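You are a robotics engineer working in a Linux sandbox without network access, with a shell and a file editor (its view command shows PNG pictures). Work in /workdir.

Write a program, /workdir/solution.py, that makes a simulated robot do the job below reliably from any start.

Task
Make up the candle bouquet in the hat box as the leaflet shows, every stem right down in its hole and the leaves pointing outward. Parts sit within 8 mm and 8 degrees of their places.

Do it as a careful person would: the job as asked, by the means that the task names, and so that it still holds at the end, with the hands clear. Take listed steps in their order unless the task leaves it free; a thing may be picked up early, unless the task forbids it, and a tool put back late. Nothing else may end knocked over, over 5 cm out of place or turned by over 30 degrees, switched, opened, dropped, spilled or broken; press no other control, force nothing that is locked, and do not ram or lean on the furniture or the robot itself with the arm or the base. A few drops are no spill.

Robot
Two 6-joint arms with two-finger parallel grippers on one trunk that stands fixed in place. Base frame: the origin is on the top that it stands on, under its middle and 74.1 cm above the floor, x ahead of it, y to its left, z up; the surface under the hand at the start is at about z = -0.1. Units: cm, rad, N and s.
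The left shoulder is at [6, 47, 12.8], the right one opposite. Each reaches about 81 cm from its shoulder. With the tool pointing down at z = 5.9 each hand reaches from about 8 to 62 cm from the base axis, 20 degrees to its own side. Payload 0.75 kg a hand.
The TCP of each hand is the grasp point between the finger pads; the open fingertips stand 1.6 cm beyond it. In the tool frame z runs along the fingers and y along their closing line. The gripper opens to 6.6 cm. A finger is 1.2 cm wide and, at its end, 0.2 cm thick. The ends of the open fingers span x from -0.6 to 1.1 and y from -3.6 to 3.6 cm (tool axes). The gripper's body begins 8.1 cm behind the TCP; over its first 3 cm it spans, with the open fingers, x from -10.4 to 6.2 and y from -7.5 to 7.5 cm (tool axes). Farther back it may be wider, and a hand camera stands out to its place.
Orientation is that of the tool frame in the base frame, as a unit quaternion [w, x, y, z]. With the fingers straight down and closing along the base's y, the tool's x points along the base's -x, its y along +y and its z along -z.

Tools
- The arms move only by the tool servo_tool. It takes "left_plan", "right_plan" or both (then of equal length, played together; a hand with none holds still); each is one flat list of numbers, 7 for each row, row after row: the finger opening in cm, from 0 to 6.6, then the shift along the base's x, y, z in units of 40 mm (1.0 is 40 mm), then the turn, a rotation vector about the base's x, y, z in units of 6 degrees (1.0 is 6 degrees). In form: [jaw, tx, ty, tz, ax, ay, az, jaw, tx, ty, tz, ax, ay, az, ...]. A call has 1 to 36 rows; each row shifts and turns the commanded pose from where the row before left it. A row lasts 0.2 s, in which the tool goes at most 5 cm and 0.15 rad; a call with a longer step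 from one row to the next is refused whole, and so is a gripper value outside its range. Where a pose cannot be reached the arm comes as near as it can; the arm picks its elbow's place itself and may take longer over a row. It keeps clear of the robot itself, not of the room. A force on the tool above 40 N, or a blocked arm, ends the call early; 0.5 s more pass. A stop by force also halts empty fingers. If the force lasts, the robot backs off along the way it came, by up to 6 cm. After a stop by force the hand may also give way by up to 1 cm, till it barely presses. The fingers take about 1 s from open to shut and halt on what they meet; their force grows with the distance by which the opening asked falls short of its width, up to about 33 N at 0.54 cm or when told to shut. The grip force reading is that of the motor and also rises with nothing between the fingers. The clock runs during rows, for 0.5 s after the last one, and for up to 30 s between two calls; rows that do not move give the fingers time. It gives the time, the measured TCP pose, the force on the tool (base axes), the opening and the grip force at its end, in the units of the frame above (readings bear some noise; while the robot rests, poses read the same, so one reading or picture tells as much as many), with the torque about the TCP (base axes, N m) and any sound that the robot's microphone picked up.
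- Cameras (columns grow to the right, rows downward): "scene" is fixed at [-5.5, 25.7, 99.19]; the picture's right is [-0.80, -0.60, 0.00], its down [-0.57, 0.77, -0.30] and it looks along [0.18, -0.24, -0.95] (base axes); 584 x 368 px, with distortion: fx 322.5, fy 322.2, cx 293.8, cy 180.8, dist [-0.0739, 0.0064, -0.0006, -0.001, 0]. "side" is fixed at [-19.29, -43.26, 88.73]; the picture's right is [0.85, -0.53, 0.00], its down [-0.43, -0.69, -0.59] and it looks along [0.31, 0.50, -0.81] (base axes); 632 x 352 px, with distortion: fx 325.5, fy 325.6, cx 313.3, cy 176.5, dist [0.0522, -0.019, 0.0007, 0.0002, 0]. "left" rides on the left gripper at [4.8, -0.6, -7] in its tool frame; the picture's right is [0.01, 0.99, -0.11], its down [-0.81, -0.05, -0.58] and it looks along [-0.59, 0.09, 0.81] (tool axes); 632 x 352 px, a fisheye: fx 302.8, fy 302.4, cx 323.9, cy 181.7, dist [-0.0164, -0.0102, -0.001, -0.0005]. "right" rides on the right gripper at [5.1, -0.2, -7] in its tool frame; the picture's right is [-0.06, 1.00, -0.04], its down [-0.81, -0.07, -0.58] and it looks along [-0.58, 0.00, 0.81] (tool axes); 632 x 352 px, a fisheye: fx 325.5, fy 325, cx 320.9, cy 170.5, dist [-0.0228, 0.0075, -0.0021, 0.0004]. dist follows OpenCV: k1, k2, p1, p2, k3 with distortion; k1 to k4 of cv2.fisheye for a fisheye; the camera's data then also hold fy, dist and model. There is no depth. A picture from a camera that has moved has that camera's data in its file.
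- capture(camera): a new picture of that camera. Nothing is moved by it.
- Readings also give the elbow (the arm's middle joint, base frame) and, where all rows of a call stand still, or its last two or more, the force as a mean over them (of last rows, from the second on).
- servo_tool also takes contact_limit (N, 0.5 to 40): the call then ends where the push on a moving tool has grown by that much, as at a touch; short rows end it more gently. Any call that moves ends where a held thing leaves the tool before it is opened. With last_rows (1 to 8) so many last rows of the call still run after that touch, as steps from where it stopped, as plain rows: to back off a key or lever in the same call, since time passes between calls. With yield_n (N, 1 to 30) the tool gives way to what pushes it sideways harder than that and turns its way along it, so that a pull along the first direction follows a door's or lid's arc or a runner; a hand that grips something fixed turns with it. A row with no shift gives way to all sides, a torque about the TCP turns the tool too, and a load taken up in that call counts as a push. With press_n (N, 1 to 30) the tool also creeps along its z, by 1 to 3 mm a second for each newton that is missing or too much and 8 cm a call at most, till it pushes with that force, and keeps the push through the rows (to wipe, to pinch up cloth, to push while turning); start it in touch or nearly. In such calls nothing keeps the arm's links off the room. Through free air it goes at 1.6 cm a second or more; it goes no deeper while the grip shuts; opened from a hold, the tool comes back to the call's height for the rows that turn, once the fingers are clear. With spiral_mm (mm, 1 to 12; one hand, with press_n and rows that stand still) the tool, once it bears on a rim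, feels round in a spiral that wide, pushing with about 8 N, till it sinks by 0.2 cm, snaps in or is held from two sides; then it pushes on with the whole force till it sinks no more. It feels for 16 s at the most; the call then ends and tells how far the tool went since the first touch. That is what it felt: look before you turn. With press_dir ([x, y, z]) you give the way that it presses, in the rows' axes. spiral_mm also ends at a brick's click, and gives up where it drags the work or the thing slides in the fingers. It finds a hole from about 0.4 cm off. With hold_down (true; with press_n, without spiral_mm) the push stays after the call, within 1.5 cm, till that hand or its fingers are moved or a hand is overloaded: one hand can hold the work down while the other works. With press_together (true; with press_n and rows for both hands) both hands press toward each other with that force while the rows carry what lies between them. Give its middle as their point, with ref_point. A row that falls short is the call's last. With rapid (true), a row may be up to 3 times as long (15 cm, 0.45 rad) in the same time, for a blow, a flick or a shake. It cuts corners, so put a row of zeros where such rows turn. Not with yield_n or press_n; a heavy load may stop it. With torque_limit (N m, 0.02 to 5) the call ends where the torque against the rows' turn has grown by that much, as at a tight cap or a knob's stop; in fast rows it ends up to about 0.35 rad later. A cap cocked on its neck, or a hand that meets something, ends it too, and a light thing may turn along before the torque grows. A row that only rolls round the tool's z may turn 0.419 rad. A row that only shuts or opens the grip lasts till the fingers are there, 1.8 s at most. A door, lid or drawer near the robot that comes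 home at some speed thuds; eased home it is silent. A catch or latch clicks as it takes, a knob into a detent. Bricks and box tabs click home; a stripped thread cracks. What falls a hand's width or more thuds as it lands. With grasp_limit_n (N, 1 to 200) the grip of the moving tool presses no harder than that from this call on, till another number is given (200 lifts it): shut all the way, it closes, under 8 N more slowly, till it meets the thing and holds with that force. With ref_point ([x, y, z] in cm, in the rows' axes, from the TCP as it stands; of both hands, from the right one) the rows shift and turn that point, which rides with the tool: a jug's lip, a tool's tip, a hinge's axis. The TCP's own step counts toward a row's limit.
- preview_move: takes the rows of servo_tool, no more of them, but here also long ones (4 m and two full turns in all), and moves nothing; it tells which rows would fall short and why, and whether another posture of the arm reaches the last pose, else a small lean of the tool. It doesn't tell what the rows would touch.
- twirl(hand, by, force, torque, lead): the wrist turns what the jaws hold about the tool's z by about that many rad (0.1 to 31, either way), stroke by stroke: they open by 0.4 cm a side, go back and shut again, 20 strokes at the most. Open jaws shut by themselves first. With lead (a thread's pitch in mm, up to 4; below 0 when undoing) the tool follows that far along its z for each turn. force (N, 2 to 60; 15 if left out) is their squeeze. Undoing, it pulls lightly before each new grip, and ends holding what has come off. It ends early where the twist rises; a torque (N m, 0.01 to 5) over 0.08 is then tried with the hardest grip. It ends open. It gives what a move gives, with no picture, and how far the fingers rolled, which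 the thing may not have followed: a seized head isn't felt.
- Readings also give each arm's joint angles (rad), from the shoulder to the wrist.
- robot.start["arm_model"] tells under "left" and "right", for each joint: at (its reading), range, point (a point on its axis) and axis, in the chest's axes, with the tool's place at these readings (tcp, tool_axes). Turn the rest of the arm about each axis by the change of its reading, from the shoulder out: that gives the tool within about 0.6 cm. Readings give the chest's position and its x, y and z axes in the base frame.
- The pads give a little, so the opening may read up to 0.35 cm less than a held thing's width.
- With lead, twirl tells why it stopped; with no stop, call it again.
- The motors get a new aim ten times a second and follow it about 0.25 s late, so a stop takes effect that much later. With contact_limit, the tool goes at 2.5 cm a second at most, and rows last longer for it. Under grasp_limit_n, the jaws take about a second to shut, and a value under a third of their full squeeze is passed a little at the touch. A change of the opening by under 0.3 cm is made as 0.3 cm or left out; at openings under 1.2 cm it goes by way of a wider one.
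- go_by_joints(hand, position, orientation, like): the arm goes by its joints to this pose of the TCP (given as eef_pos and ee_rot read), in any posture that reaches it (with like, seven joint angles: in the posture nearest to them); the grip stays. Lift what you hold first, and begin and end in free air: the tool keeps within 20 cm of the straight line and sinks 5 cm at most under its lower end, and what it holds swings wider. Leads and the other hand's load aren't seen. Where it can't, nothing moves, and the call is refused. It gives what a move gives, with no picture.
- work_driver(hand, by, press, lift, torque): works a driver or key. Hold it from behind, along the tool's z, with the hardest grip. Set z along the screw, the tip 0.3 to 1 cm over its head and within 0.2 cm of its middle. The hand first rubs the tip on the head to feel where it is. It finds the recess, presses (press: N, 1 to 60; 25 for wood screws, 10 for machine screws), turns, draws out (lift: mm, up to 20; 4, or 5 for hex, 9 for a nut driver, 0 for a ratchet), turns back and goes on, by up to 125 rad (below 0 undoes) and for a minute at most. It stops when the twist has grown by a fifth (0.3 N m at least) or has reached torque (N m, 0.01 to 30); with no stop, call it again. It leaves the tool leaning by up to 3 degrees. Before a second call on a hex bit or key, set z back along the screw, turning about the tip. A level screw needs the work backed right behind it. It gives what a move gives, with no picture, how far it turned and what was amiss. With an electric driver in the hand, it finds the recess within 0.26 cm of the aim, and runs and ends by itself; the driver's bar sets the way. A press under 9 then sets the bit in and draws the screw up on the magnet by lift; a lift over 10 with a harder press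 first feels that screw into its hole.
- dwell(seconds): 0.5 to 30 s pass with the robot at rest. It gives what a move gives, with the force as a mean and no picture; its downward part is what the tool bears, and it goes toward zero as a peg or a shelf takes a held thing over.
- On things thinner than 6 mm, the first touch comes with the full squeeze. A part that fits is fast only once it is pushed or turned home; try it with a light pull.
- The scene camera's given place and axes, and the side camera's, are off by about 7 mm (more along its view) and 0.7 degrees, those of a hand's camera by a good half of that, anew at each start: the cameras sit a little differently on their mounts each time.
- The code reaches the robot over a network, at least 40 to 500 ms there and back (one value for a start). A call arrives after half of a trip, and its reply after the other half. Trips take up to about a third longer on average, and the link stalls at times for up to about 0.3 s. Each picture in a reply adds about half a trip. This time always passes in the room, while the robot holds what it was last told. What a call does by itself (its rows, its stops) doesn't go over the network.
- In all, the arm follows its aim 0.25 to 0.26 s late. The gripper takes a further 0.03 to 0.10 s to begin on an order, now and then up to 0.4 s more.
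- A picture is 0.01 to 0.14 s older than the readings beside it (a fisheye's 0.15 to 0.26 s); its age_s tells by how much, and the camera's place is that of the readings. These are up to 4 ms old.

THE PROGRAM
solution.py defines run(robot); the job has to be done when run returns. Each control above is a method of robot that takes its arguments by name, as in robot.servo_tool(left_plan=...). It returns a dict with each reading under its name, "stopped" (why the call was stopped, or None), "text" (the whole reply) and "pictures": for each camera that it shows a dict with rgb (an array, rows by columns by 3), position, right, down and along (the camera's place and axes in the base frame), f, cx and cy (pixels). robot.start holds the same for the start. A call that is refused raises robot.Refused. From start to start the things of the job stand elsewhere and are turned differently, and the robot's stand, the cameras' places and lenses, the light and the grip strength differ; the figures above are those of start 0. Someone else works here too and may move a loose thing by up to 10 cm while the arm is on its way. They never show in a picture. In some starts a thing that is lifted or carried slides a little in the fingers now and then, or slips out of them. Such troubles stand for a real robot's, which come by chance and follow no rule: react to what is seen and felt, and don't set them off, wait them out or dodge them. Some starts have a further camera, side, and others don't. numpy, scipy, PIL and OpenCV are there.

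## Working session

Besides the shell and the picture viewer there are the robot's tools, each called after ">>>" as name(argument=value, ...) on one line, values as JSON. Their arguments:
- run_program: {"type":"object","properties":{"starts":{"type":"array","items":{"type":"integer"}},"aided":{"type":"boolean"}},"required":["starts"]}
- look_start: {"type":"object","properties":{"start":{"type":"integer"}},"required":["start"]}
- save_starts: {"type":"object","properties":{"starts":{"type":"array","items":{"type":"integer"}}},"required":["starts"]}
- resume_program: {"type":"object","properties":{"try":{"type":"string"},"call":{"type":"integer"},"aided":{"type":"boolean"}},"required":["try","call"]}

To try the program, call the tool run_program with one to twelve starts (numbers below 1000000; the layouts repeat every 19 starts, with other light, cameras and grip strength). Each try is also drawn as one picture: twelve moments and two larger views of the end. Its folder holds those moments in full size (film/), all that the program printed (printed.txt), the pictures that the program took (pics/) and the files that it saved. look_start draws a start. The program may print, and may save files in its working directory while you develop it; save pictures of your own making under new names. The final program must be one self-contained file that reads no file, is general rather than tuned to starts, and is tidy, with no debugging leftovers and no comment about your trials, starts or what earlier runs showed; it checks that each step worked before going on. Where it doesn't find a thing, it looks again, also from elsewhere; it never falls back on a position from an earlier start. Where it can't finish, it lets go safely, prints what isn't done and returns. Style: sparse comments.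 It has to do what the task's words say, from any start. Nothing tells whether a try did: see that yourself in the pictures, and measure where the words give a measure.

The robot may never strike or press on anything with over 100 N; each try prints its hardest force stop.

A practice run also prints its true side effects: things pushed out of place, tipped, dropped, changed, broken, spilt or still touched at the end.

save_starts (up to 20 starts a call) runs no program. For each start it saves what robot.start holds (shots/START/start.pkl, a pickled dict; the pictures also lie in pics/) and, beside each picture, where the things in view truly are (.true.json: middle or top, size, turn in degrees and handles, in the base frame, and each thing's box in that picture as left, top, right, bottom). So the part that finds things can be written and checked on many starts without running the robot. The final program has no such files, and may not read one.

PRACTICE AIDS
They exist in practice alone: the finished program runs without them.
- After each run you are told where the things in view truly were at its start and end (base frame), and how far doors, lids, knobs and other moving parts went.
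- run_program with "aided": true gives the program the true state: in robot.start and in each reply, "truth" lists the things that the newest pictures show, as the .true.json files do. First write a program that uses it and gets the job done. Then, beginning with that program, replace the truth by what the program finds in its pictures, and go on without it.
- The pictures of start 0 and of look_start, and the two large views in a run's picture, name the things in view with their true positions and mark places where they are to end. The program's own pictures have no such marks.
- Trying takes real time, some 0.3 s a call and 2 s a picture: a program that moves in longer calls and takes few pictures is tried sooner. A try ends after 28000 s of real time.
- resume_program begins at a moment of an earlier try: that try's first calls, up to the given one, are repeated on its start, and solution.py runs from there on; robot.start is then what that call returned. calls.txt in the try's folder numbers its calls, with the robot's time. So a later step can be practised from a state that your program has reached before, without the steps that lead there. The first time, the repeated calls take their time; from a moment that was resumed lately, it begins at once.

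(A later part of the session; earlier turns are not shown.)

```bash
cd /workdir && cat src/e_job.py
```

```text
# ---------------------------------------------------------------- the job

def attempt(step, *arguments, tries=3):
    """Do a step, and do it again where it fails."""
    for _ in range(tries - 1):
        with contextlib.suppress(Trouble):
            return step(*arguments)
    return step(*arguments)


class Florist:
    def __init__(self, robot):
        self.robot = robot
        self.arms = [Arm(robot, side) for side in ("left", "right")]
        self.waiting = []
        self.filled = set()
        self.active = None

    # ------------------------------------------------------------ getting about

    def rise(self, arm):
        here = arm.where(arm.lowest)
        if here[2] < CEILING - 0.5:
            arm.slide(arm.lowest, np.r_[here[:2], CEILING], arm.pose[1], 3.5, rest=0)

    def travel(self, arm, target, axes):
        """Bring the lowest point of the hand or its load to target, over all that stands about."""
        self.call_up(arm)
        self.rise(arm)
        arm.swing(arm.lowest, np.r_[target[:2], max(target[2], CEILING)], axes)
        if target[2] < CEILING:
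            arm.slide(arm.lowest, target, axes, 3.0)

    def park(self, arm):
        self.rise(arm)
        place = np.array([28, 33 * arm.sign, CEILING + 1])
        arm.swing(arm.lowest, place, hand_axes(bearing(arm.shoulder - place) - 0.5 * arm.joints[5]))

    def call_up(self, arm):
        """Only one arm at a time leaves its own side."""
        if self.active not in (None, arm):
            self.park(self.active)
        self.active = arm

    def look_at(self, arm, target, side, lean, distance=17, floor=CEILING):
        """A picture with the target above the fingertips, and beside the load if there is one."""
        self.call_up(arm)
        if floor >= CEILING:
            self.rise(arm)
        offset, facing = arm.camera_on_tool()
        column, row = arm.lens.pixels((FINGERTIPS - offset) @ facing)
        pixel = (column, 0.68 * row) if arm.tip is None else (column + 70, 0.42 * row)
        while True:
            sight = arm.sight(pixel, distance)
            place, axes = arm.forward(arm.reach(sight, target, hand_axes(side, lean)))
            lowest = place + axes @ arm.lowest
            if lowest[2] >= floor:
                arm.swing(arm.lowest, lowest, axes)
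                return arm.look()
            distance += 1

    def look_at_hole(self, arm, board, number, side, lean=5 * DEG):
        return self.look_at(arm, board.holes()[number], board.pose[3] + side, lean)

    # ------------------------------------------------------------ finding things

    def overview(self, z):
        """The middle of the box as the fixed cameras see it, with the arms out of the way."""
        self.call_up(None)
        cameras = [name for name in ("scene", "side") if name in self.robot.start["pictures"]]
        views = [View(self.robot.capture(camera=name)["pictures"][name]) for name in cameras]
        middle = spot_box(views, z)
        if middle is None:
            arm = self.arms[0]
            middle = spot_box([self.look_at(arm, np.array([19, y, z]), np.pi / 2, 10 * DEG, 32)
                               for y in (8, -4)], z)
        if middle is None:
            raise Trouble("the hat box isn't to be seen")
        return middle

    def study_box(self, arm):
        arm.error[:], arm.balance[:], arm.rack = 0, 1, None
        yaw = next((other.box.pose[3] for other in self.arms if other.rack), 0.0)
        arm.box = box = Board(BOX_HOLES, BOX_DEPTH, foam_holes, (*self.overview(BOX_HEIGHT), yaw))
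        toward = bearing(arm.shoulder - box.pose[:3])
        sightings = []
        for roll, distance, lean in ((0, 26, 0), (0, 31, 20), (1.2, 17, 0), (2.3, 19, -5),
                                     (0, 17, 12), (-2.3, 17, 0), (-1.2, 22, 5), (0, 26, 0)):
            side = toward + roll * arm.sign
            view = self.look_at(arm, box.pose[:3], side, lean * DEG, distance, floor=12)
            if not sightings:
                arm.balance_colours(view)
                box.search(box.spots(view), box.pose, 5.0)
            spots, numbers = box.name(box.spots(view), 1.4)
            if len(spots) < 4:
                box.search(box.spots(view), box.pose, 3.0)
                spots, numbers = box.name(box.spots(view), 1.0)
            if len(spots) < 4:
                raise Trouble("the holes of the box aren't to be seen")
            sightings.append((view, box, view.project(spots), numbers))
            arm.calibrate(sightings)
        return sightings

    def study_rack(self, arm):
        rack, seen = arm.rack, []
        for along, roll, distance, lean in ((0, 0, 34, 0), (-6, 0.3, 28, 0), (6, -0.3, 28, 0),
                                            (3, -1.5, 30, 10), (0, -2.4, 30, 8)):
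            side = rack.pose[3] + arm.sign * (np.pi / 2 + roll)
            target = rack.pose[:3] + along * level(rack.pose[3])
            view = self.look_at(arm, target, side, lean * DEG, distance)
            seen.append((view, rack.spots(view)))
            rack.search(np.vstack([spots for _, spots in seen]), rack.pose, 12.0)
        named = [(view, *rack.name(spots, 0.7)) for view, spots in seen]
        found = np.concatenate([numbers for *_, numbers in named])
        log('rack', rack.pose, len(found), sum(len(spots) for _, spots in seen), len(set(found)))
        if len(set(found)) < 7 or len(found) < 0.7 * sum(len(spots) for _, spots in seen):
            raise Trouble("the holes of the rack aren't to be seen")
        return [(view, rack, view.project(spots), numbers)
                for view, spots, numbers in named if len(spots)]

    def calibrate(self, arm):
        at_box = self.study_box(arm)
        fingertips = arm.find_fingertips([view for view, *_ in at_box])
        arm.calibrate(at_box, fingertips)
        halfway = (arm.shoulder[:2] + arm.box.pose[:2]) / 2
        height = arm.box.pose[2] - BOX_HEIGHT + RACK_HEIGHT
        arm.rack = Board(RACK_HOLES, RACK_DEPTH, wood_holes, (*halfway, height, 0))
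        at_rack = self.study_rack(arm)
        arm.calibrate(at_box + at_rack, fingertips)
        log('CAL', arm.side, arm.box.pose, arm.rack.pose, arm.error[:6] / DEG, arm.error[6:9], arm.error[9:] / DEG)
        keep('cal', arm.side, arm.error, arm.box.pose, arm.rack.pose, fingertips)
        return [view for view, *_ in at_rack]

    def take_stock(self):
        """Find out which stem stands in which slot."""
        slots = []
        for arm in self.arms:
            views = attempt(self.calibrate, arm, tries=4)
            slots += [(arm, slot, tip, views) for slot, tip in enumerate(arm.rack.bottoms())]
        scores = [{kind: presence(views, kind, tip) for kind in ORDER} for *_, tip, views in slots]
        table = np.array([[score[kind] for kind in HOLE_KINDS] for score in scores])
        rows, columns = linear_sum_assignment(-table)
        log('stock', ' '.join('%s%.2f' % (HOLE_KINDS[c].name[0], table[r, c]) for r, c in zip(rows, columns)))
        if table[rows, columns].min() < 0.12:
            raise Trouble("not all the stems are to be seen in the racks")
        for (arm, slot, tip, views), column in zip(slots, columns):
            blade = max((blade_direction(view, tip) for view in views), key=lambda fit: fit[1])[0]
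            self.waiting.append(Stem(HOLE_KINDS[column], arm, slot, blade - arm.rack.pose[3]))

    def sight_hole(self, move):
        """Make sure from above where the hole is, wherever the box now stands."""
        arm, box = move.stem.arm, move.stem.arm.box
        for _ in range(2):
            view = self.look_at_hole(arm, box, move.hole, move.put_side, min(move.lean, 8 * DEG))
            before = box.pose[:3].copy()
            seen = box.track(view)
            log('   rim', norm(spot_rim([view], box.pose[:3]) - box.pose[:3]), norm(box.pose[:3] - before))
            if seen and (len(seen) > 2 or norm(box.pose[:3] - before) < 0.2):
                return
            if seen is not None and norm(spot_rim([view], before) - box.pose[:3]) < 0.6:
                return
            self.find_box_again(arm, move.hole)
        raise Trouble("the holes of the box aren't to be seen")

    def find_box_again(self, arm, hole):
        box, before = arm.box, arm.box.pose.copy()
        near = self.overview(box.pose[2])
        toward = bearing(arm.shoulder - near)
        views = [self.look_at(arm, near, toward + roll, 0.0) for roll in (-1.0, 1.0)]
        box.pose[:3] = spot_rim(views, near)
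        views.append(self.look_at_hole(arm, box, hole, np.angle(BOX_HOLES[hole])))
        box.search(np.vstack([box.spots(view) for view in views]), spot_rim(views, near), 0.4)

        def likeness(yaw):
            box.pose[3] = yaw
            return sum(presence(views, HOLE_KINDS[n], box.bottoms()[n]) for n in self.filled)

        # The outer holes look alike every 36 degrees; the stems in them don't.
        yaw = max(box.pose[3], box.pose[3] + 36 * DEG, key=likeness)
        box.pose[3] = before[3] + wrap(yaw - before[3], 72 * DEG)
        log('REFIND box', before, near, box.pose)
        for other in self.arms:
            if other is not arm:
                other.box.pose += box.pose - before

    def sight_slot(self, move):
        """Make sure from above where the held stem's slot is, wherever its rack now stands."""
        arm, rack = move.stem.arm, move.stem.arm.rack
        if not rack.track(self.look_at_hole(arm, rack, move.stem.slot, move.take_side)):
            self.study_rack(arm)

    def sight_stem(self, move):
        """Make sure from above that a stem stands in its slot."""
        stem, rack = move.stem, move.stem.arm.rack
        view = self.look_at_hole(stem.arm, rack, stem.slot, move.take_side)
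        log('   there', presence([view], stem.kind, rack.bottoms()[stem.slot]))
        if rack.track(view) is None or presence([view], stem.kind, rack.bottoms()[stem.slot]) < 0.1:
            self.study_rack(stem.arm)
            raise Trouble("a %s isn't in its slot" % stem.kind.name)

    # ------------------------------------------------------------ taking and putting

    def approach(self, arm, kind, foot, axes):
        """Lower the open fingers round a standing stem."""
        grip = foot + kind.grip_height * UP
        self.travel(arm, grip + 5 * UP + axes @ (FINGERTIPS - kind.grip_point), axes)
        arm.slide(kind.grip_point, grip + 0.1 * UP, axes, 1.5)

    def take(self, move):
        stem = move.stem
        arm, kind, rack = stem.arm, stem.kind, stem.arm.rack
        arm.jaw = wide_opening(kind)
        self.sight_stem(move)
        axes = hand_axes(rack.pose[3] + move.take_side, move.lean)
        self.approach(arm, kind, rack.bottoms()[stem.slot], axes)
        if rack.track(arm.look()) is None:
            raise Trouble("the rack doesn't stay in its place")
        foot = rack.bottoms()[stem.slot]
        arm.settle(kind.grip_point, foot + kind.grip_height * UP, axes)
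        arm.set_jaw(0, grasp_limit_n=SQUEEZE)
        log('   width', arm.width)
        if abs(arm.width - kind.grip_width) > 0.4:
            arm.set_jaw(wide_opening(kind))
            raise Trouble("the fingers didn't close on the %s" % kind.name)
        move.view = arm.look()
        place, axes = arm.pose
        arm.tip = (foot - place) @ axes
        self.waiting.remove(stem)

    def insert(self, move):
        arm = move.stem.arm
        if move.missed and move.stem.kind is not LEAF:
            # A long stem's tip shows better against wood than against foam.
            self.sight_slot(move)
            self.sight_tip(move, arm.rack, move.stem.slot, arm.rack.pose[3] + move.take_side)
        self.sight_hole(move)
        self.put_into(move, arm.box, move.hole, move.put_side)

    def watch(self, move):
        """Follow any slide of the held stem in the fingers. Tells whether it was clearly seen."""
        arm = move.stem.arm
        before, move.view = move.view, arm.look()
        arm.tip, clear = follow_head(before, move.view, move.stem.kind, arm.tip)
        return clear

    def sight_tip(self, move, board, number, side):
        """Hold the stem's tip beside a hole and see where both are. Gives the hole's place."""
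        arm, kind, axes = move.stem.arm, move.stem.kind, hand_axes(side, move.lean)
        tips = []
        for _ in range(2):
            move.beside *= -1
            offset = 2 * UP + 0.6 * level(side) + move.beside * axes[:, 1]
            self.travel(arm, board.holes()[number] + offset, axes)
            self.watch(move)
            seen, tip = board.track(move.view), find_tip(move.view, kind, arm.tip)
            keep('tip', move.stem.kind.name, arm.tip, tip, move.hole, board.pose)
            if seen is None:
                raise Trouble("the holes aren't where they were")
            if tip is None:
                continue
            # A flower's tip is faint: far from where it should be, it has to show there twice.
            if kind is LEAF or norm(tip - [arm.tip, *tips]).min() < 0.45:
                arm.tip = tip
                break
            tips.append(tip)
        return seen.get(number, board.holes()[number])

    def put_into(self, move, board, number, side):
        """Lower the held stem into a hole, and let go once it is surely in."""
        arm, kind = move.stem.arm, move.stem.kind
        side = board.pose[3] + side
        hole = self.sight_tip(move, board, number, side)
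        axes = hand_axes(side, move.lean)
        axes = turn(np.cross(axes @ unit(arm.tip - kind.grip_point), -UP)) @ axes
        stretched = ramp(arm.joints[2], 0.95, 0.7)
        above = hole + (1.0 + 0.7 * stretched) * UP
        arm.slide(arm.tip, above + 0.1 * UP, axes, 0.6, rest=0)
        arm.settle(arm.tip, above, axes, 0.08, 0.3 + 0.3 * stretched)
        self.press_in(arm, axes, hole, board.depth)
        move.lost |= not self.watch(move)
        depth = hole[2] - arm.where(arm.tip)[2]
        log('   depth', depth, move.lost)
        if depth > (2.5 if move.lost else 1.5):
            arm.let_go(release_opening(kind))
            return
        move.missed = True
        if depth < 1.2:
            # The tip stands on the top, which tells how far from the camera it is.
            ray = arm.tip - arm.camera_on_tool()[0]
            shorter = np.clip(depth - np.clip(depth, -0.3, 0.2), -0.6, 0.6)
            arm.tip = arm.tip + shorter * ray / (arm.pose[1][2] @ ray)
        arm.slide(arm.tip, np.r_[arm.where(arm.tip)[:2], hole[2] + 1.6], axes, 0.8, rest=0)
        raise Trouble("a %s doesn't go into its hole" % kind.name)

    def press_in(self, arm, axes, hole, full_depth):
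        """Lower the tip until it is down or is held up."""
        for depth in (0.6, 1.2, 2.0, full_depth):
            for _ in range(2):
                arm.slide(arm.tip, hole - depth * UP, axes, 0.5, rest=0)
                reached = hole[2] - arm.where(arm.tip)[2]
                log('   in', depth, arm.where(arm.tip) - hole, arm.force)
                if reached > depth - 0.35 or arm.force[2] > 6:
                    break
            if reached < depth - 0.45 or arm.force[2] > 8:
                return

    def draw_back(self, arm):
        arm.slide(FINGERTIPS, arm.where(FINGERTIPS) + 4.5 * UP, arm.pose[1], 1.2)

    def put_back(self, move):
        """Stand the held stem in its slot again, or else let it go right over the rack."""
        stem, arm = move.stem, move.stem.arm
        try:
            attempt(self.sight_slot, move)
            attempt(self.put_into, move, arm.rack, stem.slot, move.take_side)
            self.waiting.append(stem)
        except (Trouble, Slipped):
            with contextlib.suppress(Trouble, Slipped):
                self.travel(arm, arm.rack.holes()[stem.slot] + 0.5 * UP,
                            hand_axes(arm.rack.pose[3] + move.take_side, move.lean))
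            arm.let_go(release_opening(stem.kind))
        self.draw_back(arm)

    def seat_leaf(self, arm, hole):
        """Turn and push the leaf between the open fingers until it is down and points outward."""
        bottom = arm.box.bottoms()[hole]
        grip = bottom + LEAF.grip_height * UP
        for good_enough in np.linspace(2.6, 4.6, 7) * DEG:
            rise, askew, fit = leaf_stance(arm.look(), bottom, arm.box.outward(hole))
            log('   blade', askew / DEG, fit, rise)
            if fit < 0.2 or abs(askew) < good_enough and rise < 0.35:
                return
            arm.settle(LEAF.grip_point, grip + rise * UP, arm.pose[1])
            arm.set_jaw(0, grasp_limit_n=SQUEEZE)
            try:
                arm.slide(LEAF.grip_point, grip + 0.1 * UP, rot_z(-askew) @ arm.pose[1], 0.5)
            finally:
                arm.set_jaw(release_opening(LEAF))

    # ------------------------------------------------------------ the order of work

    def obstacles(self, stem):
        box, balls = stem.arm.box, [TRUNK]
        for other in self.waiting:
            if other is not stem:
                rack = other.arm.rack
                blade = rack.pose[3] + other.blade
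                balls.append(stem_balls(other.kind, rack.bottoms()[other.slot], blade))
        for hole in self.filled:
            balls.append(stem_balls(HOLE_KINDS[hole], box.bottoms()[hole], box.outward(hole)))
        return np.vstack(balls)

    def next_move(self, kind):
        stems = [stem for stem in self.waiting if stem.kind is kind]
        holes = [hole for hole, wanted in enumerate(HOLE_KINDS)
                 if wanted is kind and hole not in self.filled]
        if not stems or not holes:
            return None
        table = [plan_moves(stem, holes, self.obstacles(stem)) for stem in stems]
        pairs = linear_sum_assignment([[move.cost for move in row] for row in table])
        return min((table[i][j] for i, j in zip(*pairs)),
                   key=lambda move: (move.stem.arm is not self.active, move.cost))

    def stands_in(self, move, board, number, side):
        view = self.look_at_hole(move.stem.arm, board, number, side)
        return presence([view], move.stem.kind, board.bottoms()[number]) > 0.2

    def place(self, move):
        stem, arm = move.stem, move.stem.arm
        try:
            attempt(self.take, move)
            arm.slide(arm.tip, arm.where(arm.tip) + (RACK_DEPTH + 1) * UP, arm.pose[1], 0.8, rest=0)
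            attempt(self.insert, move, tries=4)
        except Slipped:
            log('SLIPPED')
            arm.let_go(release_opening(stem.kind))
            if self.stands_in(move, arm.rack, stem.slot, move.take_side):
                self.waiting.append(stem)
                raise Trouble("a %s keeps slipping out of the fingers" % stem.kind.name) from None
        self.filled.add(move.hole)
        if stem.kind is LEAF:
            self.seat_leaf(arm, move.hole)
        self.draw_back(arm)
        stands = presence([arm.look()], stem.kind, arm.box.bottoms()[move.hole])
        log('   stands', stands)
        check(self.robot, arm, move)
        if stands < 0.2 and not self.stands_in(move, arm.box, move.hole, move.put_side):
            print("A %s isn't to be seen in its hole." % stem.kind.name)

    def survey(self, arm):
        """Pictures of the bouquet from beyond each of its outer holes, by hole."""
        box, arm.jaw = arm.box, OPEN
        outer = [hole for hole, kind in enumerate(HOLE_KINDS) if kind in (LEAF, BUD)]
        for _ in range(2):
            toward = bearing(arm.shoulder - box.pose[:3])
            outer.sort(key=lambda hole: wrap(box.outward(hole) - toward))
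            views = {hole: self.look_at(arm, box.holes()[hole] + 4 * UP, box.outward(hole), 0.0)
                     for hole in outer}
            middle = spot_rim(views.values(), box.pose[:3])
            log('   rim', middle - box.pose[:3])
            if norm(middle - box.pose[:3]) < 0.6:
                box.pose[:3] = middle
                return views
            self.find_box_again(arm, 0)
        raise Trouble("the hat box isn't to be seen")

    def check_bouquet(self):
        box = self.active.box
        views = self.survey(self.active)
        log('   FINAL', np.array([max(presence([view], HOLE_KINDS[hole], box.bottoms()[hole]) for view in views.values()) for hole in range(16)]))
        self.filled = {hole for hole in self.filled for view in views.values()
                       if presence([view], HOLE_KINDS[hole], box.bottoms()[hole]) > 0.2}
        for hole in self.filled:
            if HOLE_KINDS[hole] is LEAF:
                _, askew, fit = leaf_stance(views[hole], box.bottoms()[hole], box.outward(hole))
                log('   SURVEY', hole, _, askew / DEG, fit)
                if fit > 0.5 and abs(askew) > 14 * DEG:
                    print("Not done: a leaf doesn't point outward.")

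    def do_step(self, kind):
        while move := self.next_move(kind):
            log('MOVE', kind.name, move.stem.arm.side, 'slot', move.stem.slot, 'hole', move.hole, 'cost', move.cost, wrap(np.array([move.lean, move.take_side, move.put_side - np.angle(BOX_HOLES[move.hole])])) / DEG)
            try:
                self.place(move)
            except Trouble:
                log('FAILED')
                move.stem.failed_holes += (move.hole,)
                if move.stem.arm.tip is not None:
                    self.put_back(move)
                if len(move.stem.failed_holes) == 3:
                    raise

    def work(self):
        for arm in self.arms:
            self.park(arm)
        attempt(self.take_stock, tries=2)
        for kind in ORDER:
            self.do_step(kind)
        attempt(self.check_bouquet)

    def finish(self):
        """Clear the hands, and say what is missing."""
        with contextlib.suppress(Trouble):
            self.call_up(None)
        missing = [kind.name for hole, kind in enumerate(HOLE_KINDS) if hole not in self.filled]
        if missing:
            print("Not done: the bouquet lacks %s." % ", ".join(missing))
        else:
            print("Every stem is in its hole.")


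def run(robot):
    florist = Florist(robot)
    try:
        florist.work()
    except Trouble as trouble:
        print("Stopped: %s." % trouble)
    florist.finish()
```

```bash
cd /workdir && cat src/a_core.py src/b_box.py
```

```text
"""Make up the candle bouquet: leaves, white rose, red roses, then buds.

Each arm first calibrates itself and its camera on the holes of the hat box and of its rack.
Lengths are in cm and angles in rad.
"""
import contextlib
import functools
import itertools
from dataclasses import dataclass

import cv2
import numpy as np
from scipy.optimize import brentq, least_squares, linear_sum_assignment, minimize
from scipy.spatial.transform import Rotation

UP = np.array([0.0, 0.0, 1.0])
DEG = np.pi / 180

UPPER_ARM, FOREARM, HAND = np.array([5.955, 0.0, 30.0]), 30.0, 19.98
SHOULDER_BACK, ELBOW_STRAIGHT, WRIST_BENT, ROLL_END = -0.45, 0.6, 2.1, 2.93
OPEN = 6.6
FINGERTIPS = np.array([0.33, 0.0, 1.6])
TRUNK = np.array([(0, 0, 3, 5.6), (0, 0, 7, 5), (0, 0, 10, 3.8)]
                 + [(3.8 - 0.38 * z, 0, z, 2.6) for z in range(13, 40, 2)])

BOX_HEIGHT, BOX_DEPTH = 6.1, 3.4
RIM_RADIUS, RIM_HEIGHT = 9.95, 0.7
FOAM_TINT = -0.2
RACK_HEIGHT, RACK_DEPTH = 3.6, 3.0
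STEM_RADIUS = 0.22
CEILING = 19.0  # above every flower
SQUEEZE = 25


@dataclass(frozen=True)
class Kind:
    """A kind of stem. Heights count from its tip."""
    name: str
    head: tuple  # (height, radius) from the bottom up
    crown: tuple  # (height, radius) of the head's top face
    top: float
    grip_height: float
    grip_point: tuple  # where that height lies in the tool frame
    grip_width: float
    lean: float  # the hand's lean at which its camera sees the tip best


LEAF = Kind("leaf", ((5.3, 0.47), (6.0, 0.47), (6.5, 0.47)), (7.0, 0.45), 9.1,
            5.5, (0.25, 0, 1.6), 0.95, 16 * DEG)
WHITE = Kind("white rose", ((10.0, 1.2), (11.4, 1.75), (12.8, 2.05)), (13.7, 1.1), 15.0,
             12.7, (0.33, 0, 0.7), 3.75, 6 * DEG)
RED = Kind("red rose", ((7.5, 1.3), (9.0, 1.75), (10.6, 2.1)), (11.4, 1.1), 13.0,
           10.4, (0.33, 0, 0.7), 3.8, 6 * DEG)
BUD = Kind("bud", ((6.0, 0.7), (7.2, 1.1), (8.4, 1.25), (9.6, 1.15)), (9.9, 0.65), 10.8,
           8.4, (0.33, 0, 0.7), 2.2, 8 * DEG)
ORDER = LEAF, WHITE, RED, BUD

BOX_HOLES = np.r_[0, [radius * np.exp(1j * (first + 72 * k) * DEG)
                      for radius, first in ((5.2, 0), (8.3, 0), (8.1, 36)) for k in range(5)]]
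HOLE_KINDS = [WHITE] + 5 * [RED] + 5 * [LEAF] + 5 * [BUD]
RACK_HOLES = np.array([complex(x, y) for x in (-10.5, -3.5, 3.5, 10.5) for y in (-4, 4)])


class Trouble(Exception):
    """A step did not go as planned."""


class Slipped(Exception):
    """The held stem has left the fingers."""


# ---------------------------------------------------------------- geometry

def rot_y(a):
    c, s = np.cos(a), np.sin(a)
    return np.array([[c, 0, s], [0, 1, 0], [-s, 0, c]])


def rot_z(a):
    c, s = np.cos(a), np.sin(a)
    return np.array([[c, -s, 0], [s, c, 0], [0, 0, 1]])


def turn(vector):
    return cv2.Rodrigues(np.array(vector, float))[0]


def turn_vector(rotation):
    return Rotation.from_matrix(rotation).as_rotvec()


def wrap(angle, period=2 * np.pi):
    return (angle + period / 2) % period - period / 2


def norm(v):
    return np.linalg.norm(v, axis=-1)


def unit(v):
    return v / norm(v)[..., None]


def bearing(v):
    return np.arctan2(v[..., 1], v[..., 0])


def level(angle):
    return np.stack([np.cos(angle), np.sin(angle), np.zeros_like(angle)], -1)


def hand_axes(side_angle, lean=0.0):
    """Fingers down, the camera toward side_angle, the wrist leaning that way by lean."""
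    return rot_z(side_angle) @ rot_y(lean) @ np.diag([1.0, -1.0, -1.0])


# ---------------------------------------------------------------- pictures

class View:
    """A picture with its camera."""

    def __init__(self, picture):
        self.rgb = np.asarray(picture["rgb"], np.float32)
        self.place = np.array(picture["position"], float)
        axes = np.array([picture["right"], picture["down"], picture["along"]], float).T
        self.axes = Rotation.from_matrix(axes).as_matrix()
        self.focal = np.array([picture["f"], picture.get("fy", picture["f"])])
        self.middle = np.array([picture["cx"], picture["cy"]])
        self.dist = np.array(picture.get("dist", np.zeros(5)), float)
        self.fisheye = picture.get("model") == "fisheye"
        self.clear = np.ones(self.rgb.shape[:2], np.float32)
        self.reading = self.tool = None

    def pixels(self, local):
        d = self.dist
        if self.fisheye:
            r = np.hypot(local[..., 0], local[..., 1]) + 1e-12
            t = np.arctan2(r, local[..., 2])
            t2 = np.minimum(t * t, 1.7)
            bent = t * (1 + t2 * (d[0] + t2 * (d[1] + t2 * (d[2] + t2 * d[3]))))
            flat = local[..., :2] * (bent / r)[..., None]
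        else:
            x, y = local[..., 0] / local[..., 2], local[..., 1] / local[..., 2]
            r2 = x * x + y * y
            k = 1 + r2 * (d[0] + r2 * (d[1] + r2 * d[4]))
            flat = np.stack([x * k + 2 * d[2] * x * y + d[3] * (r2 + 2 * x * x),
                             y * k + d[2] * (r2 + 2 * y * y) + 2 * d[3] * x * y], -1)
        return flat * self.focal + self.middle

    def project(self, points):
        return self.pixels((points - self.place) @ self.axes)

    def rays(self, pixels):
        flat = (np.asarray(pixels, float) - self.middle) / self.focal
        for _ in range(8):
            r = norm(flat)[..., None] + 1e-12
            local = np.concatenate([flat, r / np.tan(r) if self.fisheye else np.ones_like(r)], -1)
            flat = flat + (pixels - self.pixels(local)) / self.focal
        return unit(local) @ self.axes.T

    def at_height(self, pixels, z):
        rays = self.rays(pixels)
        return self.place + rays * ((z - self.place[2]) / rays[..., 2])[..., None]

    def shows(self, pixels):
        return sample(self.clear, pixels) > 0.99


def sample(image, pixels):
    """Bilinear values at pixels of any shape, zero outside the image."""
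    flat = np.asarray(pixels, np.float32).reshape(-1, 2)
    count = len(flat)
    grid = np.zeros((count // 256 + 1, 256, 2), np.float32)
    grid.reshape(-1, 2)[:count] = flat
    values = cv2.remap(image, grid, None, cv2.INTER_LINEAR).reshape(-1, *image.shape[2:])
    return values[:count].reshape(np.shape(pixels)[:-1] + image.shape[2:])


def plane_grid(middle, half_x, half_y, step):
    x, y = np.meshgrid(np.arange(-half_x, half_x + 1e-6, step),
                       np.arange(-half_y, half_y + 1e-6, step), indexing="ij")
    return middle + np.stack([x, y, np.zeros_like(x)], -1)


def blur(image, sigma):
    return cv2.GaussianBlur(np.asarray(image, np.float32), (0, 0), sigma)


def ring_mean(image, inner, outer):
    n = int(np.ceil(outer))
    r = np.hypot(*np.mgrid[-n:n + 1, -n:n + 1])
    kernel = ((r >= inner) & (r <= outer)).astype(np.float32)
    return cv2.filter2D(np.asarray(image, np.float32), -1, kernel / kernel.sum())


def peak(score):
    return np.unravel_index(np.argmax(score), score.shape)


def ramp(x, zero, one):
    return np.clip((x - zero) / (one - zero), 0, 1)


def tints(rgb):
    """Log ratios of red and of blue to green."""
    log = np.log(rgb + 6)
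    return log[..., 0] - log[..., 1], log[..., 2] - log[..., 1]


def foam_likeness(rgb):
    red, blue = tints(rgb)
    return (ramp(red, -0.02, -0.18) * ramp(red, -0.62, -0.48) * ramp(blue, 0.02, -0.04)
            * ramp(blue, -0.6, -0.45) * ramp(rgb[..., 1], 60, 85))


def is_wood(rgb):
    red, blue = tints(rgb)
    return (red > -0.08) & (red < 0.5) & (blue < 0.04) & (red > blue + 0.08)


def greenness(rgb):
    return ramp(np.maximum(*tints(rgb)), -0.02, -0.5)


def petal_likeness(kind, rgb):
    red, blue = tints(rgb)
    scarlet = ramp(np.minimum(red, red - blue), 0.45, 0.8)
    if kind is RED:
        return scarlet
    if kind is BUD:
        return ramp(red + blue, 0.05, 0.45) * (1 - scarlet)
    return 0.6 * ramp(red, -0.2, -0.08) * ramp(red, 0.35, 0.2)


# ---------------------------------------------------------------- the hat box and the racks

class Board:
    """Something with a pattern of upright holes, at a pose (x, y, z, yaw)."""

    def __init__(self, pattern, depth, finder, pose):
        self.pattern, self.depth, self.finder = pattern, depth, finder
        self.pose = np.array(pose, float)

    def holes(self, pose=None):
        x, y, z, yaw = self.pose if pose is None else pose
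        flat = complex(x, y) + self.pattern * np.exp(1j * yaw)
        return np.c_[flat.real, flat.imag, np.full(len(flat), z)]

    def bottoms(self):
        return self.holes() - self.depth * UP

    def outward(self, number):
        return self.pose[3] + np.angle(self.pattern[number])

    def spots(self, view):
        return view.at_height(self.finder(view, self.pose[:3]), self.pose[2])

    def name(self, spots, tolerance):
        """The spots that lie on a hole, and the numbers of those holes."""
        spot, numbers = np.nonzero(norm(spots[:, None] - self.holes()) < tolerance)
        return spots[spot], numbers

    def search(self, spots, middle, doubt):
        """Lay the pattern over the spots, near a middle that is known to within doubt."""
        if not len(spots):
            self.pose[:2] = middle[:2]
            return
        seen = spots[:, 0] + 1j * spots[:, 1]
        fits = []
        for twist in np.arange(-90, 90, 1.5) * DEG:
            middles = seen[:, None] - self.pattern * np.exp(1j * (self.pose[3] + twist))
            tried = middles.ravel()
            gaps = abs(middles - tried[:, None, None]).min(2)
            cost = (np.minimum(gaps / 0.8, 1).sum(1) + 0.5 * abs(twist)
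                    + (abs(tried - complex(*middle[:2])) / doubt) ** 2)
            best = tried[cost.argmin()]
            fits.append((cost.min(), best.real, best.imag, self.pose[2], self.pose[3] + twist))
        self.pose = np.array(min(fits)[1:])

    def adjust(self, spots, numbers):
        """Shift and turn the pose a little, onto spots of known holes."""
        holes = self.holes()[numbers]
        middle = holes.mean(0)
        levers, misses = holes - middle, spots - holes
        twist = np.cross(levers, misses)[:, 2].sum() / ((levers ** 2).sum() + 15)
        place = spots.mean(0) + rot_z(twist) @ (self.pose[:3] - middle)
        self.pose = np.r_[place, self.pose[3] + twist]

    def track(self, view):
        """Follow a small shift. Gives the holes seen, by number, or None if the board has moved."""
        all_spots = self.spots(view)
        spots, numbers = self.name(all_spots, 0.65)
        log('   track', len(all_spots), numbers, (spots - self.holes()[numbers])[:, :2].mean(0) if len(spots) else '', norm(spots - self.holes()[numbers]).max(initial=0))
        if len(spots) < len(all_spots) / 2:
            return None
        if len(spots):
            self.adjust(spots, numbers)
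        return dict(zip(numbers, spots))


def spot_box(views, z):
    """The middle of the green disc, or None."""
    grid = plane_grid(np.array([18.0, 0.0, z]), 30, 36, 0.25)
    foam = np.mean([foam_likeness(sample(blur(view.rgb, 0.8), view.project(grid)))
                    * view.shows(view.project(grid)) for view in views], 0)
    score = ring_mean(foam, 0, 38) - 0.5 * ring_mean(foam, 40, 48)
    best = peak(score)
    log('   spot', grid[best], score[best])
    return grid[best] if score[best] > 0.08 else None


def spot_rim(views, near):
    """The middle of the box by its thin white rim, which shows however full it is."""
    grid = plane_grid(near + RIM_HEIGHT * UP, 18, 18, 0.1)
    kernel = cv2.getStructuringElement(cv2.MORPH_ELLIPSE, (15, 15))
    votes = 0
    for view in views:
        white = np.log(blur(view.rgb.min(2), 0.7) + 10)
        ridge = cv2.morphologyEx(white, cv2.MORPH_TOPHAT, kernel)
        by_foam = cv2.dilate(ramp(greenness(blur(view.rgb, 1.0)), 0.1, 0.25), np.ones((9, 9)))
        votes += sample(ramp(ridge, 0.05, 0.3) * by_foam * view.clear, view.project(grid))
    inner = np.s_[105:-105, 105:-105]
    score = ring_mean(votes, 10 * RIM_RADIUS - 1.5, 10 * RIM_RADIUS + 1.5)
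    return grid[inner][peak(score[inner])] - RIM_HEIGHT * UP


def foam_holes(view, near):
    """Pixels of the dark round spots that have foam all round them."""
    grid = plane_grid(near, 13, 13, 0.05)
    pixels = view.project(grid)
    top = sample(view.rgb, pixels)
    light = blur(top[..., 1], 1.2)
    foam = (np.mean(tints(blur(top, 2)), 0) < -0.06) & view.shows(pixels)
    around = ring_mean(light, 12, 15) + 1
    spread = np.sqrt(np.maximum(ring_mean(light ** 2, 12, 15) - (around - 1) ** 2, 0)) / around
    dark = 1 - ring_mean(light, 0, 4) / around
    steep = unit(grid - view.place)[..., 2] < -0.62
    good = (dark > 0.3) & (ring_mean(foam, 12, 15) > 0.85) & (spread < 0.25 * dark) & steep
    found = []
    for i, j in np.argwhere(good & (dark == cv2.dilate(dark, np.ones((21, 21))))):
        if min(i, j) < 10 or max(i, j) >= len(grid) - 10:
            continue
        window = np.s_[i - 9:i + 10, j - 9:j + 10]
        depth = 1 - light[window] / around[i, j]
        weight = ramp(depth / depth.max(), 0.45, 0.7)
        found.append(view.project(np.tensordot(weight, grid[window], 2) / weight.sum()))
    return np.array(found).reshape(-1, 2)


def wood_holes(view, near):
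    """Pixels of the dark round spots in wood. Their far sides don't count: stems cover them."""
    grid = plane_grid(near, 24, 20, 0.08)
    pixels = view.project(grid)
    smooth = blur(view.rgb, 0.7)
    light = smooth[..., 0]
    wood = light * is_wood(smooth) * view.clear
    core = ring_mean(sample(light, pixels), 0, 3.5)
    steep = unit(grid - view.place)[..., 2] < -0.6
    likely = (core < 0.75 * ring_mean(sample(wood, pixels), 7, 9)) & view.shows(pixels) & steep
    spokes = level(bearing(grid[likely] - view.place)[:, None] + np.linspace(70, 290, 9) * DEG)
    around = sample(wood, view.project(grid[likely][:, None] + 0.65 * spokes)).min(1, initial=255)
    dark = np.zeros_like(core)
    dark[likely] = 1 - core[likely] / (around + 1)
    radii = np.arange(0.01, 0.7, 0.02)
    found = []
    for middle in grid[(dark > 0.35) & (dark == cv2.dilate(dark, np.ones((17, 17))))]:
        spokes = level(bearing(middle - view.place) + np.linspace(70, 290, 15) * DEG)
        circle = np.c_[spokes[:, :2], np.ones(len(spokes))]
        for _ in range(3):
            profile = sample(light, view.project(middle + radii[:, None, None] * spokes))
            floor = np.median(profile[:10])
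            inside = ramp(profile, np.maximum(profile[-3:].mean(0), floor + 1), floor)
            edge = 0.02 * ramp(inside, 0.3, 0.7).sum(0)
            fit = np.linalg.lstsq(circle, edge, rcond=None)[0]
            middle = middle + (*fit[:2], 0)
        if 0.25 < fit[2] < 0.46 and np.std(circle @ fit - edge) < 0.035:
            found.append(view.project(middle))
    return np.array(found).reshape(-1, 2)


# ---------------------------------------------------------------- stems in pictures

def blade_points(out, across):
    """Points of a leaf's blade from its stem's tip; across is -1 and 1 at the edges."""
    out, across = np.meshgrid(out, across)
    half = np.interp(out, (0.4, 1.0, 1.7, 2.4, 3.2, 4.0, 4.6),
                     (0.3, 0.9, 1.35, 1.45, 1.15, 0.55, 0.1))
    return np.stack([out, across * half, 6.26 + 0.595 * out], -1).reshape(-1, 3)


def blade_direction(view, tip, near=0.0, within=np.pi):
    """The way that an upright leaf's blade points, and how well it fits (up to 1)."""
    green = greenness(blur(view.rgb, 0.8))
    angles = near + np.arange(-within, within, 0.5 * DEG)
    turns = np.array([rot_z(angle).T for angle in angles])
    out = np.linspace(1.2, 4.4, 17)
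    inside, outside = (-0.9, -0.7, -0.4, 0.4, 0.7, 0.9), (-1.6, -1.3, -1.1, 1.1, 1.3, 1.6)
    score = 0
    for across, sign in ((inside, 1), (outside, -1)):
        pixels = view.project(tip + blade_points(out, across) @ turns)
        shown = view.shows(pixels)
        score += sign * ((sample(green, pixels) - 0.4) * shown).sum(1) / (shown.sum(1) + 10)
    return angles[score.argmax()], score.max()


def leaf_stance(view, bottom, outward):
    """How far a leaf stands above its hole's bottom and is turned from outward, and the fit."""
    fits = [(rise, *blade_direction(view, bottom + rise * UP, outward, 60 * DEG))
            for rise in np.arange(-0.3, 2.6, 0.1)]
    rise, blade, fit = max(fits, key=lambda found: found[2])
    return max(rise + 0.1, 0), blade - outward, fit


def presence(views, kind, tip):
    """How well the pictures show an upright stem of this kind at tip (up to 1)."""
    height, radius = max(kind.head, key=lambda ring: ring[1])
    scores = []
    for view in views:
        pixels = view.project(plane_grid(tip + height * UP, radius / 2, radius / 2, radius / 8))
        shown = view.shows(pixels)
        if shown.mean() > 0.7 and kind is LEAF:
            scores.append(blade_direction(view, tip)[1])
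        elif shown.mean() > 0.7:
            scores.append(petal_likeness(kind, sample(blur(view.rgb, 1.0), pixels[shown])).mean())
    return np.median(scores) if scores else 0.0


def head_points(kind, tip):
    """Points on the top of a held stem's head and on its camera's side, in the tool frame."""
    heights, radii = np.array([*kind.head, kind.crown]).T
    height = np.linspace(kind.grip_height - 1, heights[-1], 36)[:, None, None]
    side = 0.95 * np.interp(height, heights, radii) * level(np.linspace(-1, 1, 21)) + height * UP
    top = plane_grid(heights[-1] * UP, 0.8 * radii[-1], 0.8 * radii[-1], radii[-1] / 14)
    up = unit(kind.grip_point - tip)
    across = unit(np.cross(up, (1, 0, 0)))
    return tip + np.vstack([*side, *top]) @ np.array([np.cross(across, up), across, up])


def follow_head(before, after, kind, tip):
    """The tip of a held stem after any slide along it, and whether its head clearly shows that."""
    points, grip = head_points(kind, tip), np.array(kind.grip_point)
    up = unit(grip - tip)

    @functools.cache
    def texture(view, sigma):
        if kind is LEAF:
            return ramp(greenness(blur(view.rgb, sigma)), 0.05, 0.6)
        light = np.log(view.rgb.sum(2) + 30)
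        return np.tanh((blur(light, sigma) - blur(light, 3 * sigma)) / 0.06)

    def pattern(view, points, sigma):
        values = sample(texture(view, sigma), view.project(view.tool[0] + points @ view.tool[1].T))
        return unit(values - values.mean() + 1e-9)

    def fit(motion, sigma):
        moved = (points - grip) @ rot_y(motion[3] / 3).T + grip + motion[:3]
        return pattern(before, points, sigma) @ pattern(after, moved, sigma)

    def cost(motion, sigma):
        return motion ** 2 @ (0.5, 0.5, 0.02, 0.5) - fit(motion, sigma)

    rough = min((np.r_[slide * up + (x, 0, 0), 0]
                 for slide in np.arange(-0.8, 2.6, 0.1) for x in np.arange(-0.5, 0.6, 0.1)),
                key=lambda motion: cost(motion, 2.0))
    motion = minimize(cost, rough, (1.2,), "Nelder-Mead",
                      options={"initial_simplex": rough + 0.06 * np.eye(5, 4), "xatol": 0.002}).x
    best, unmoved = fit(motion, 1.2), fit(np.zeros(4), 1.2)
    log('   head', (motion[:3] @ up) * up, motion, best, unmoved, int(best > 0.9 or kind is not LEAF and best > max(unmoved + 0.2, 0.35)))
    if best > 0.9 or kind is not LEAF and best > max(unmoved + 0.2, 0.35):
        tip = tip + (motion[:3] @ up) * up
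    return tip, best > (0.9 if kind is LEAF else 0.5)


def find_tip(view, kind, expected):
    """The tip of the held stem in the tool frame, or None."""
    place, axes = view.tool
    grip = np.array(kind.grip_point)
    length, along = norm(expected - grip), unit(expected - grip)

    def pixel(point):
        return view.project(place + point @ axes.T)

    head = [expected - height * along + (radius + 0.2, 0, 0) for height, radius in kind.head]
    base, aim = pixel(grip), pixel(expected)
    rows = np.arange(pixel(np.array(head))[:, 1].min(), 1, -0.5)
    share = (rows - base[1]) / (aim[1] - base[1])
    halves = [norm(pixel(point + (0, STEM_RADIUS, 0)) - pixel(point)) for point in (grip, expected)]
    half = np.interp(share, (0, 1), halves)
    columns = base[0] + (aim[0] - base[0] + np.linspace(-2.4, 2.4, 41)[:, None] * halves[1]) * share
    red, green, blue = cv2.split(blur(view.rgb, 0.8) + 10)

    def darkness(image):
        """For each line from the head and each row, how much darker it is than both its sides."""
        at = [sample(image, np.dstack(np.broadcast_arrays(columns + k * half, rows)))
              for k in (-1.7, -0.55, 0.55, 1.7)]
        return np.minimum(at[0] - at[1], at[3] - at[2])

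    # Colour shows the stem against any ground, but fades toward the tip, which mirrors the foam.
    coloured = np.maximum(*(darkness(weight * np.log(red + blue) - np.log(green))
                            for weight in (1.0, 1.6)))
    plain = darkness(np.log(red + blue))
    runs = np.cumsum(np.sqrt(np.clip(coloured, 0, 1)) - 0.22, 1)
    line = runs.max(1).argmax()
    profile = np.maximum(coloured[line], plain[line])
    end = np.cumsum(np.clip(profile, 0, 0.14) - 0.07).argmax()
    if end < 8:
        log('   tip none')
        return None
    last = slice(end - 8, end + 1)
    end += np.cumsum(profile[last] - 0.45 * profile[last].max()).argmax() - 8
    crisp = profile[max(end - 8, 0):end + 1].mean() - profile[end + 4:end + 12].sum() / 8
    found = np.array([columns[line, end], rows[end] + 0.25 * half[end]])
    if (rows[end] < 4 or crisp < 0.2) and aim[1] < found[1]:
        found = base + (found - base) * (aim[1] - base[1]) / (found[1] - base[1])
    ray, eye = view.rays(found) @ axes, (view.place - place) @ axes - grip
    distance = np.sqrt(max((eye @ ray) ** 2 - eye @ eye + length ** 2, 0)) - eye @ ray
    log('   tip', crisp, grip + eye + distance * ray - expected, found)
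    return grip + eye + distance * ray
```

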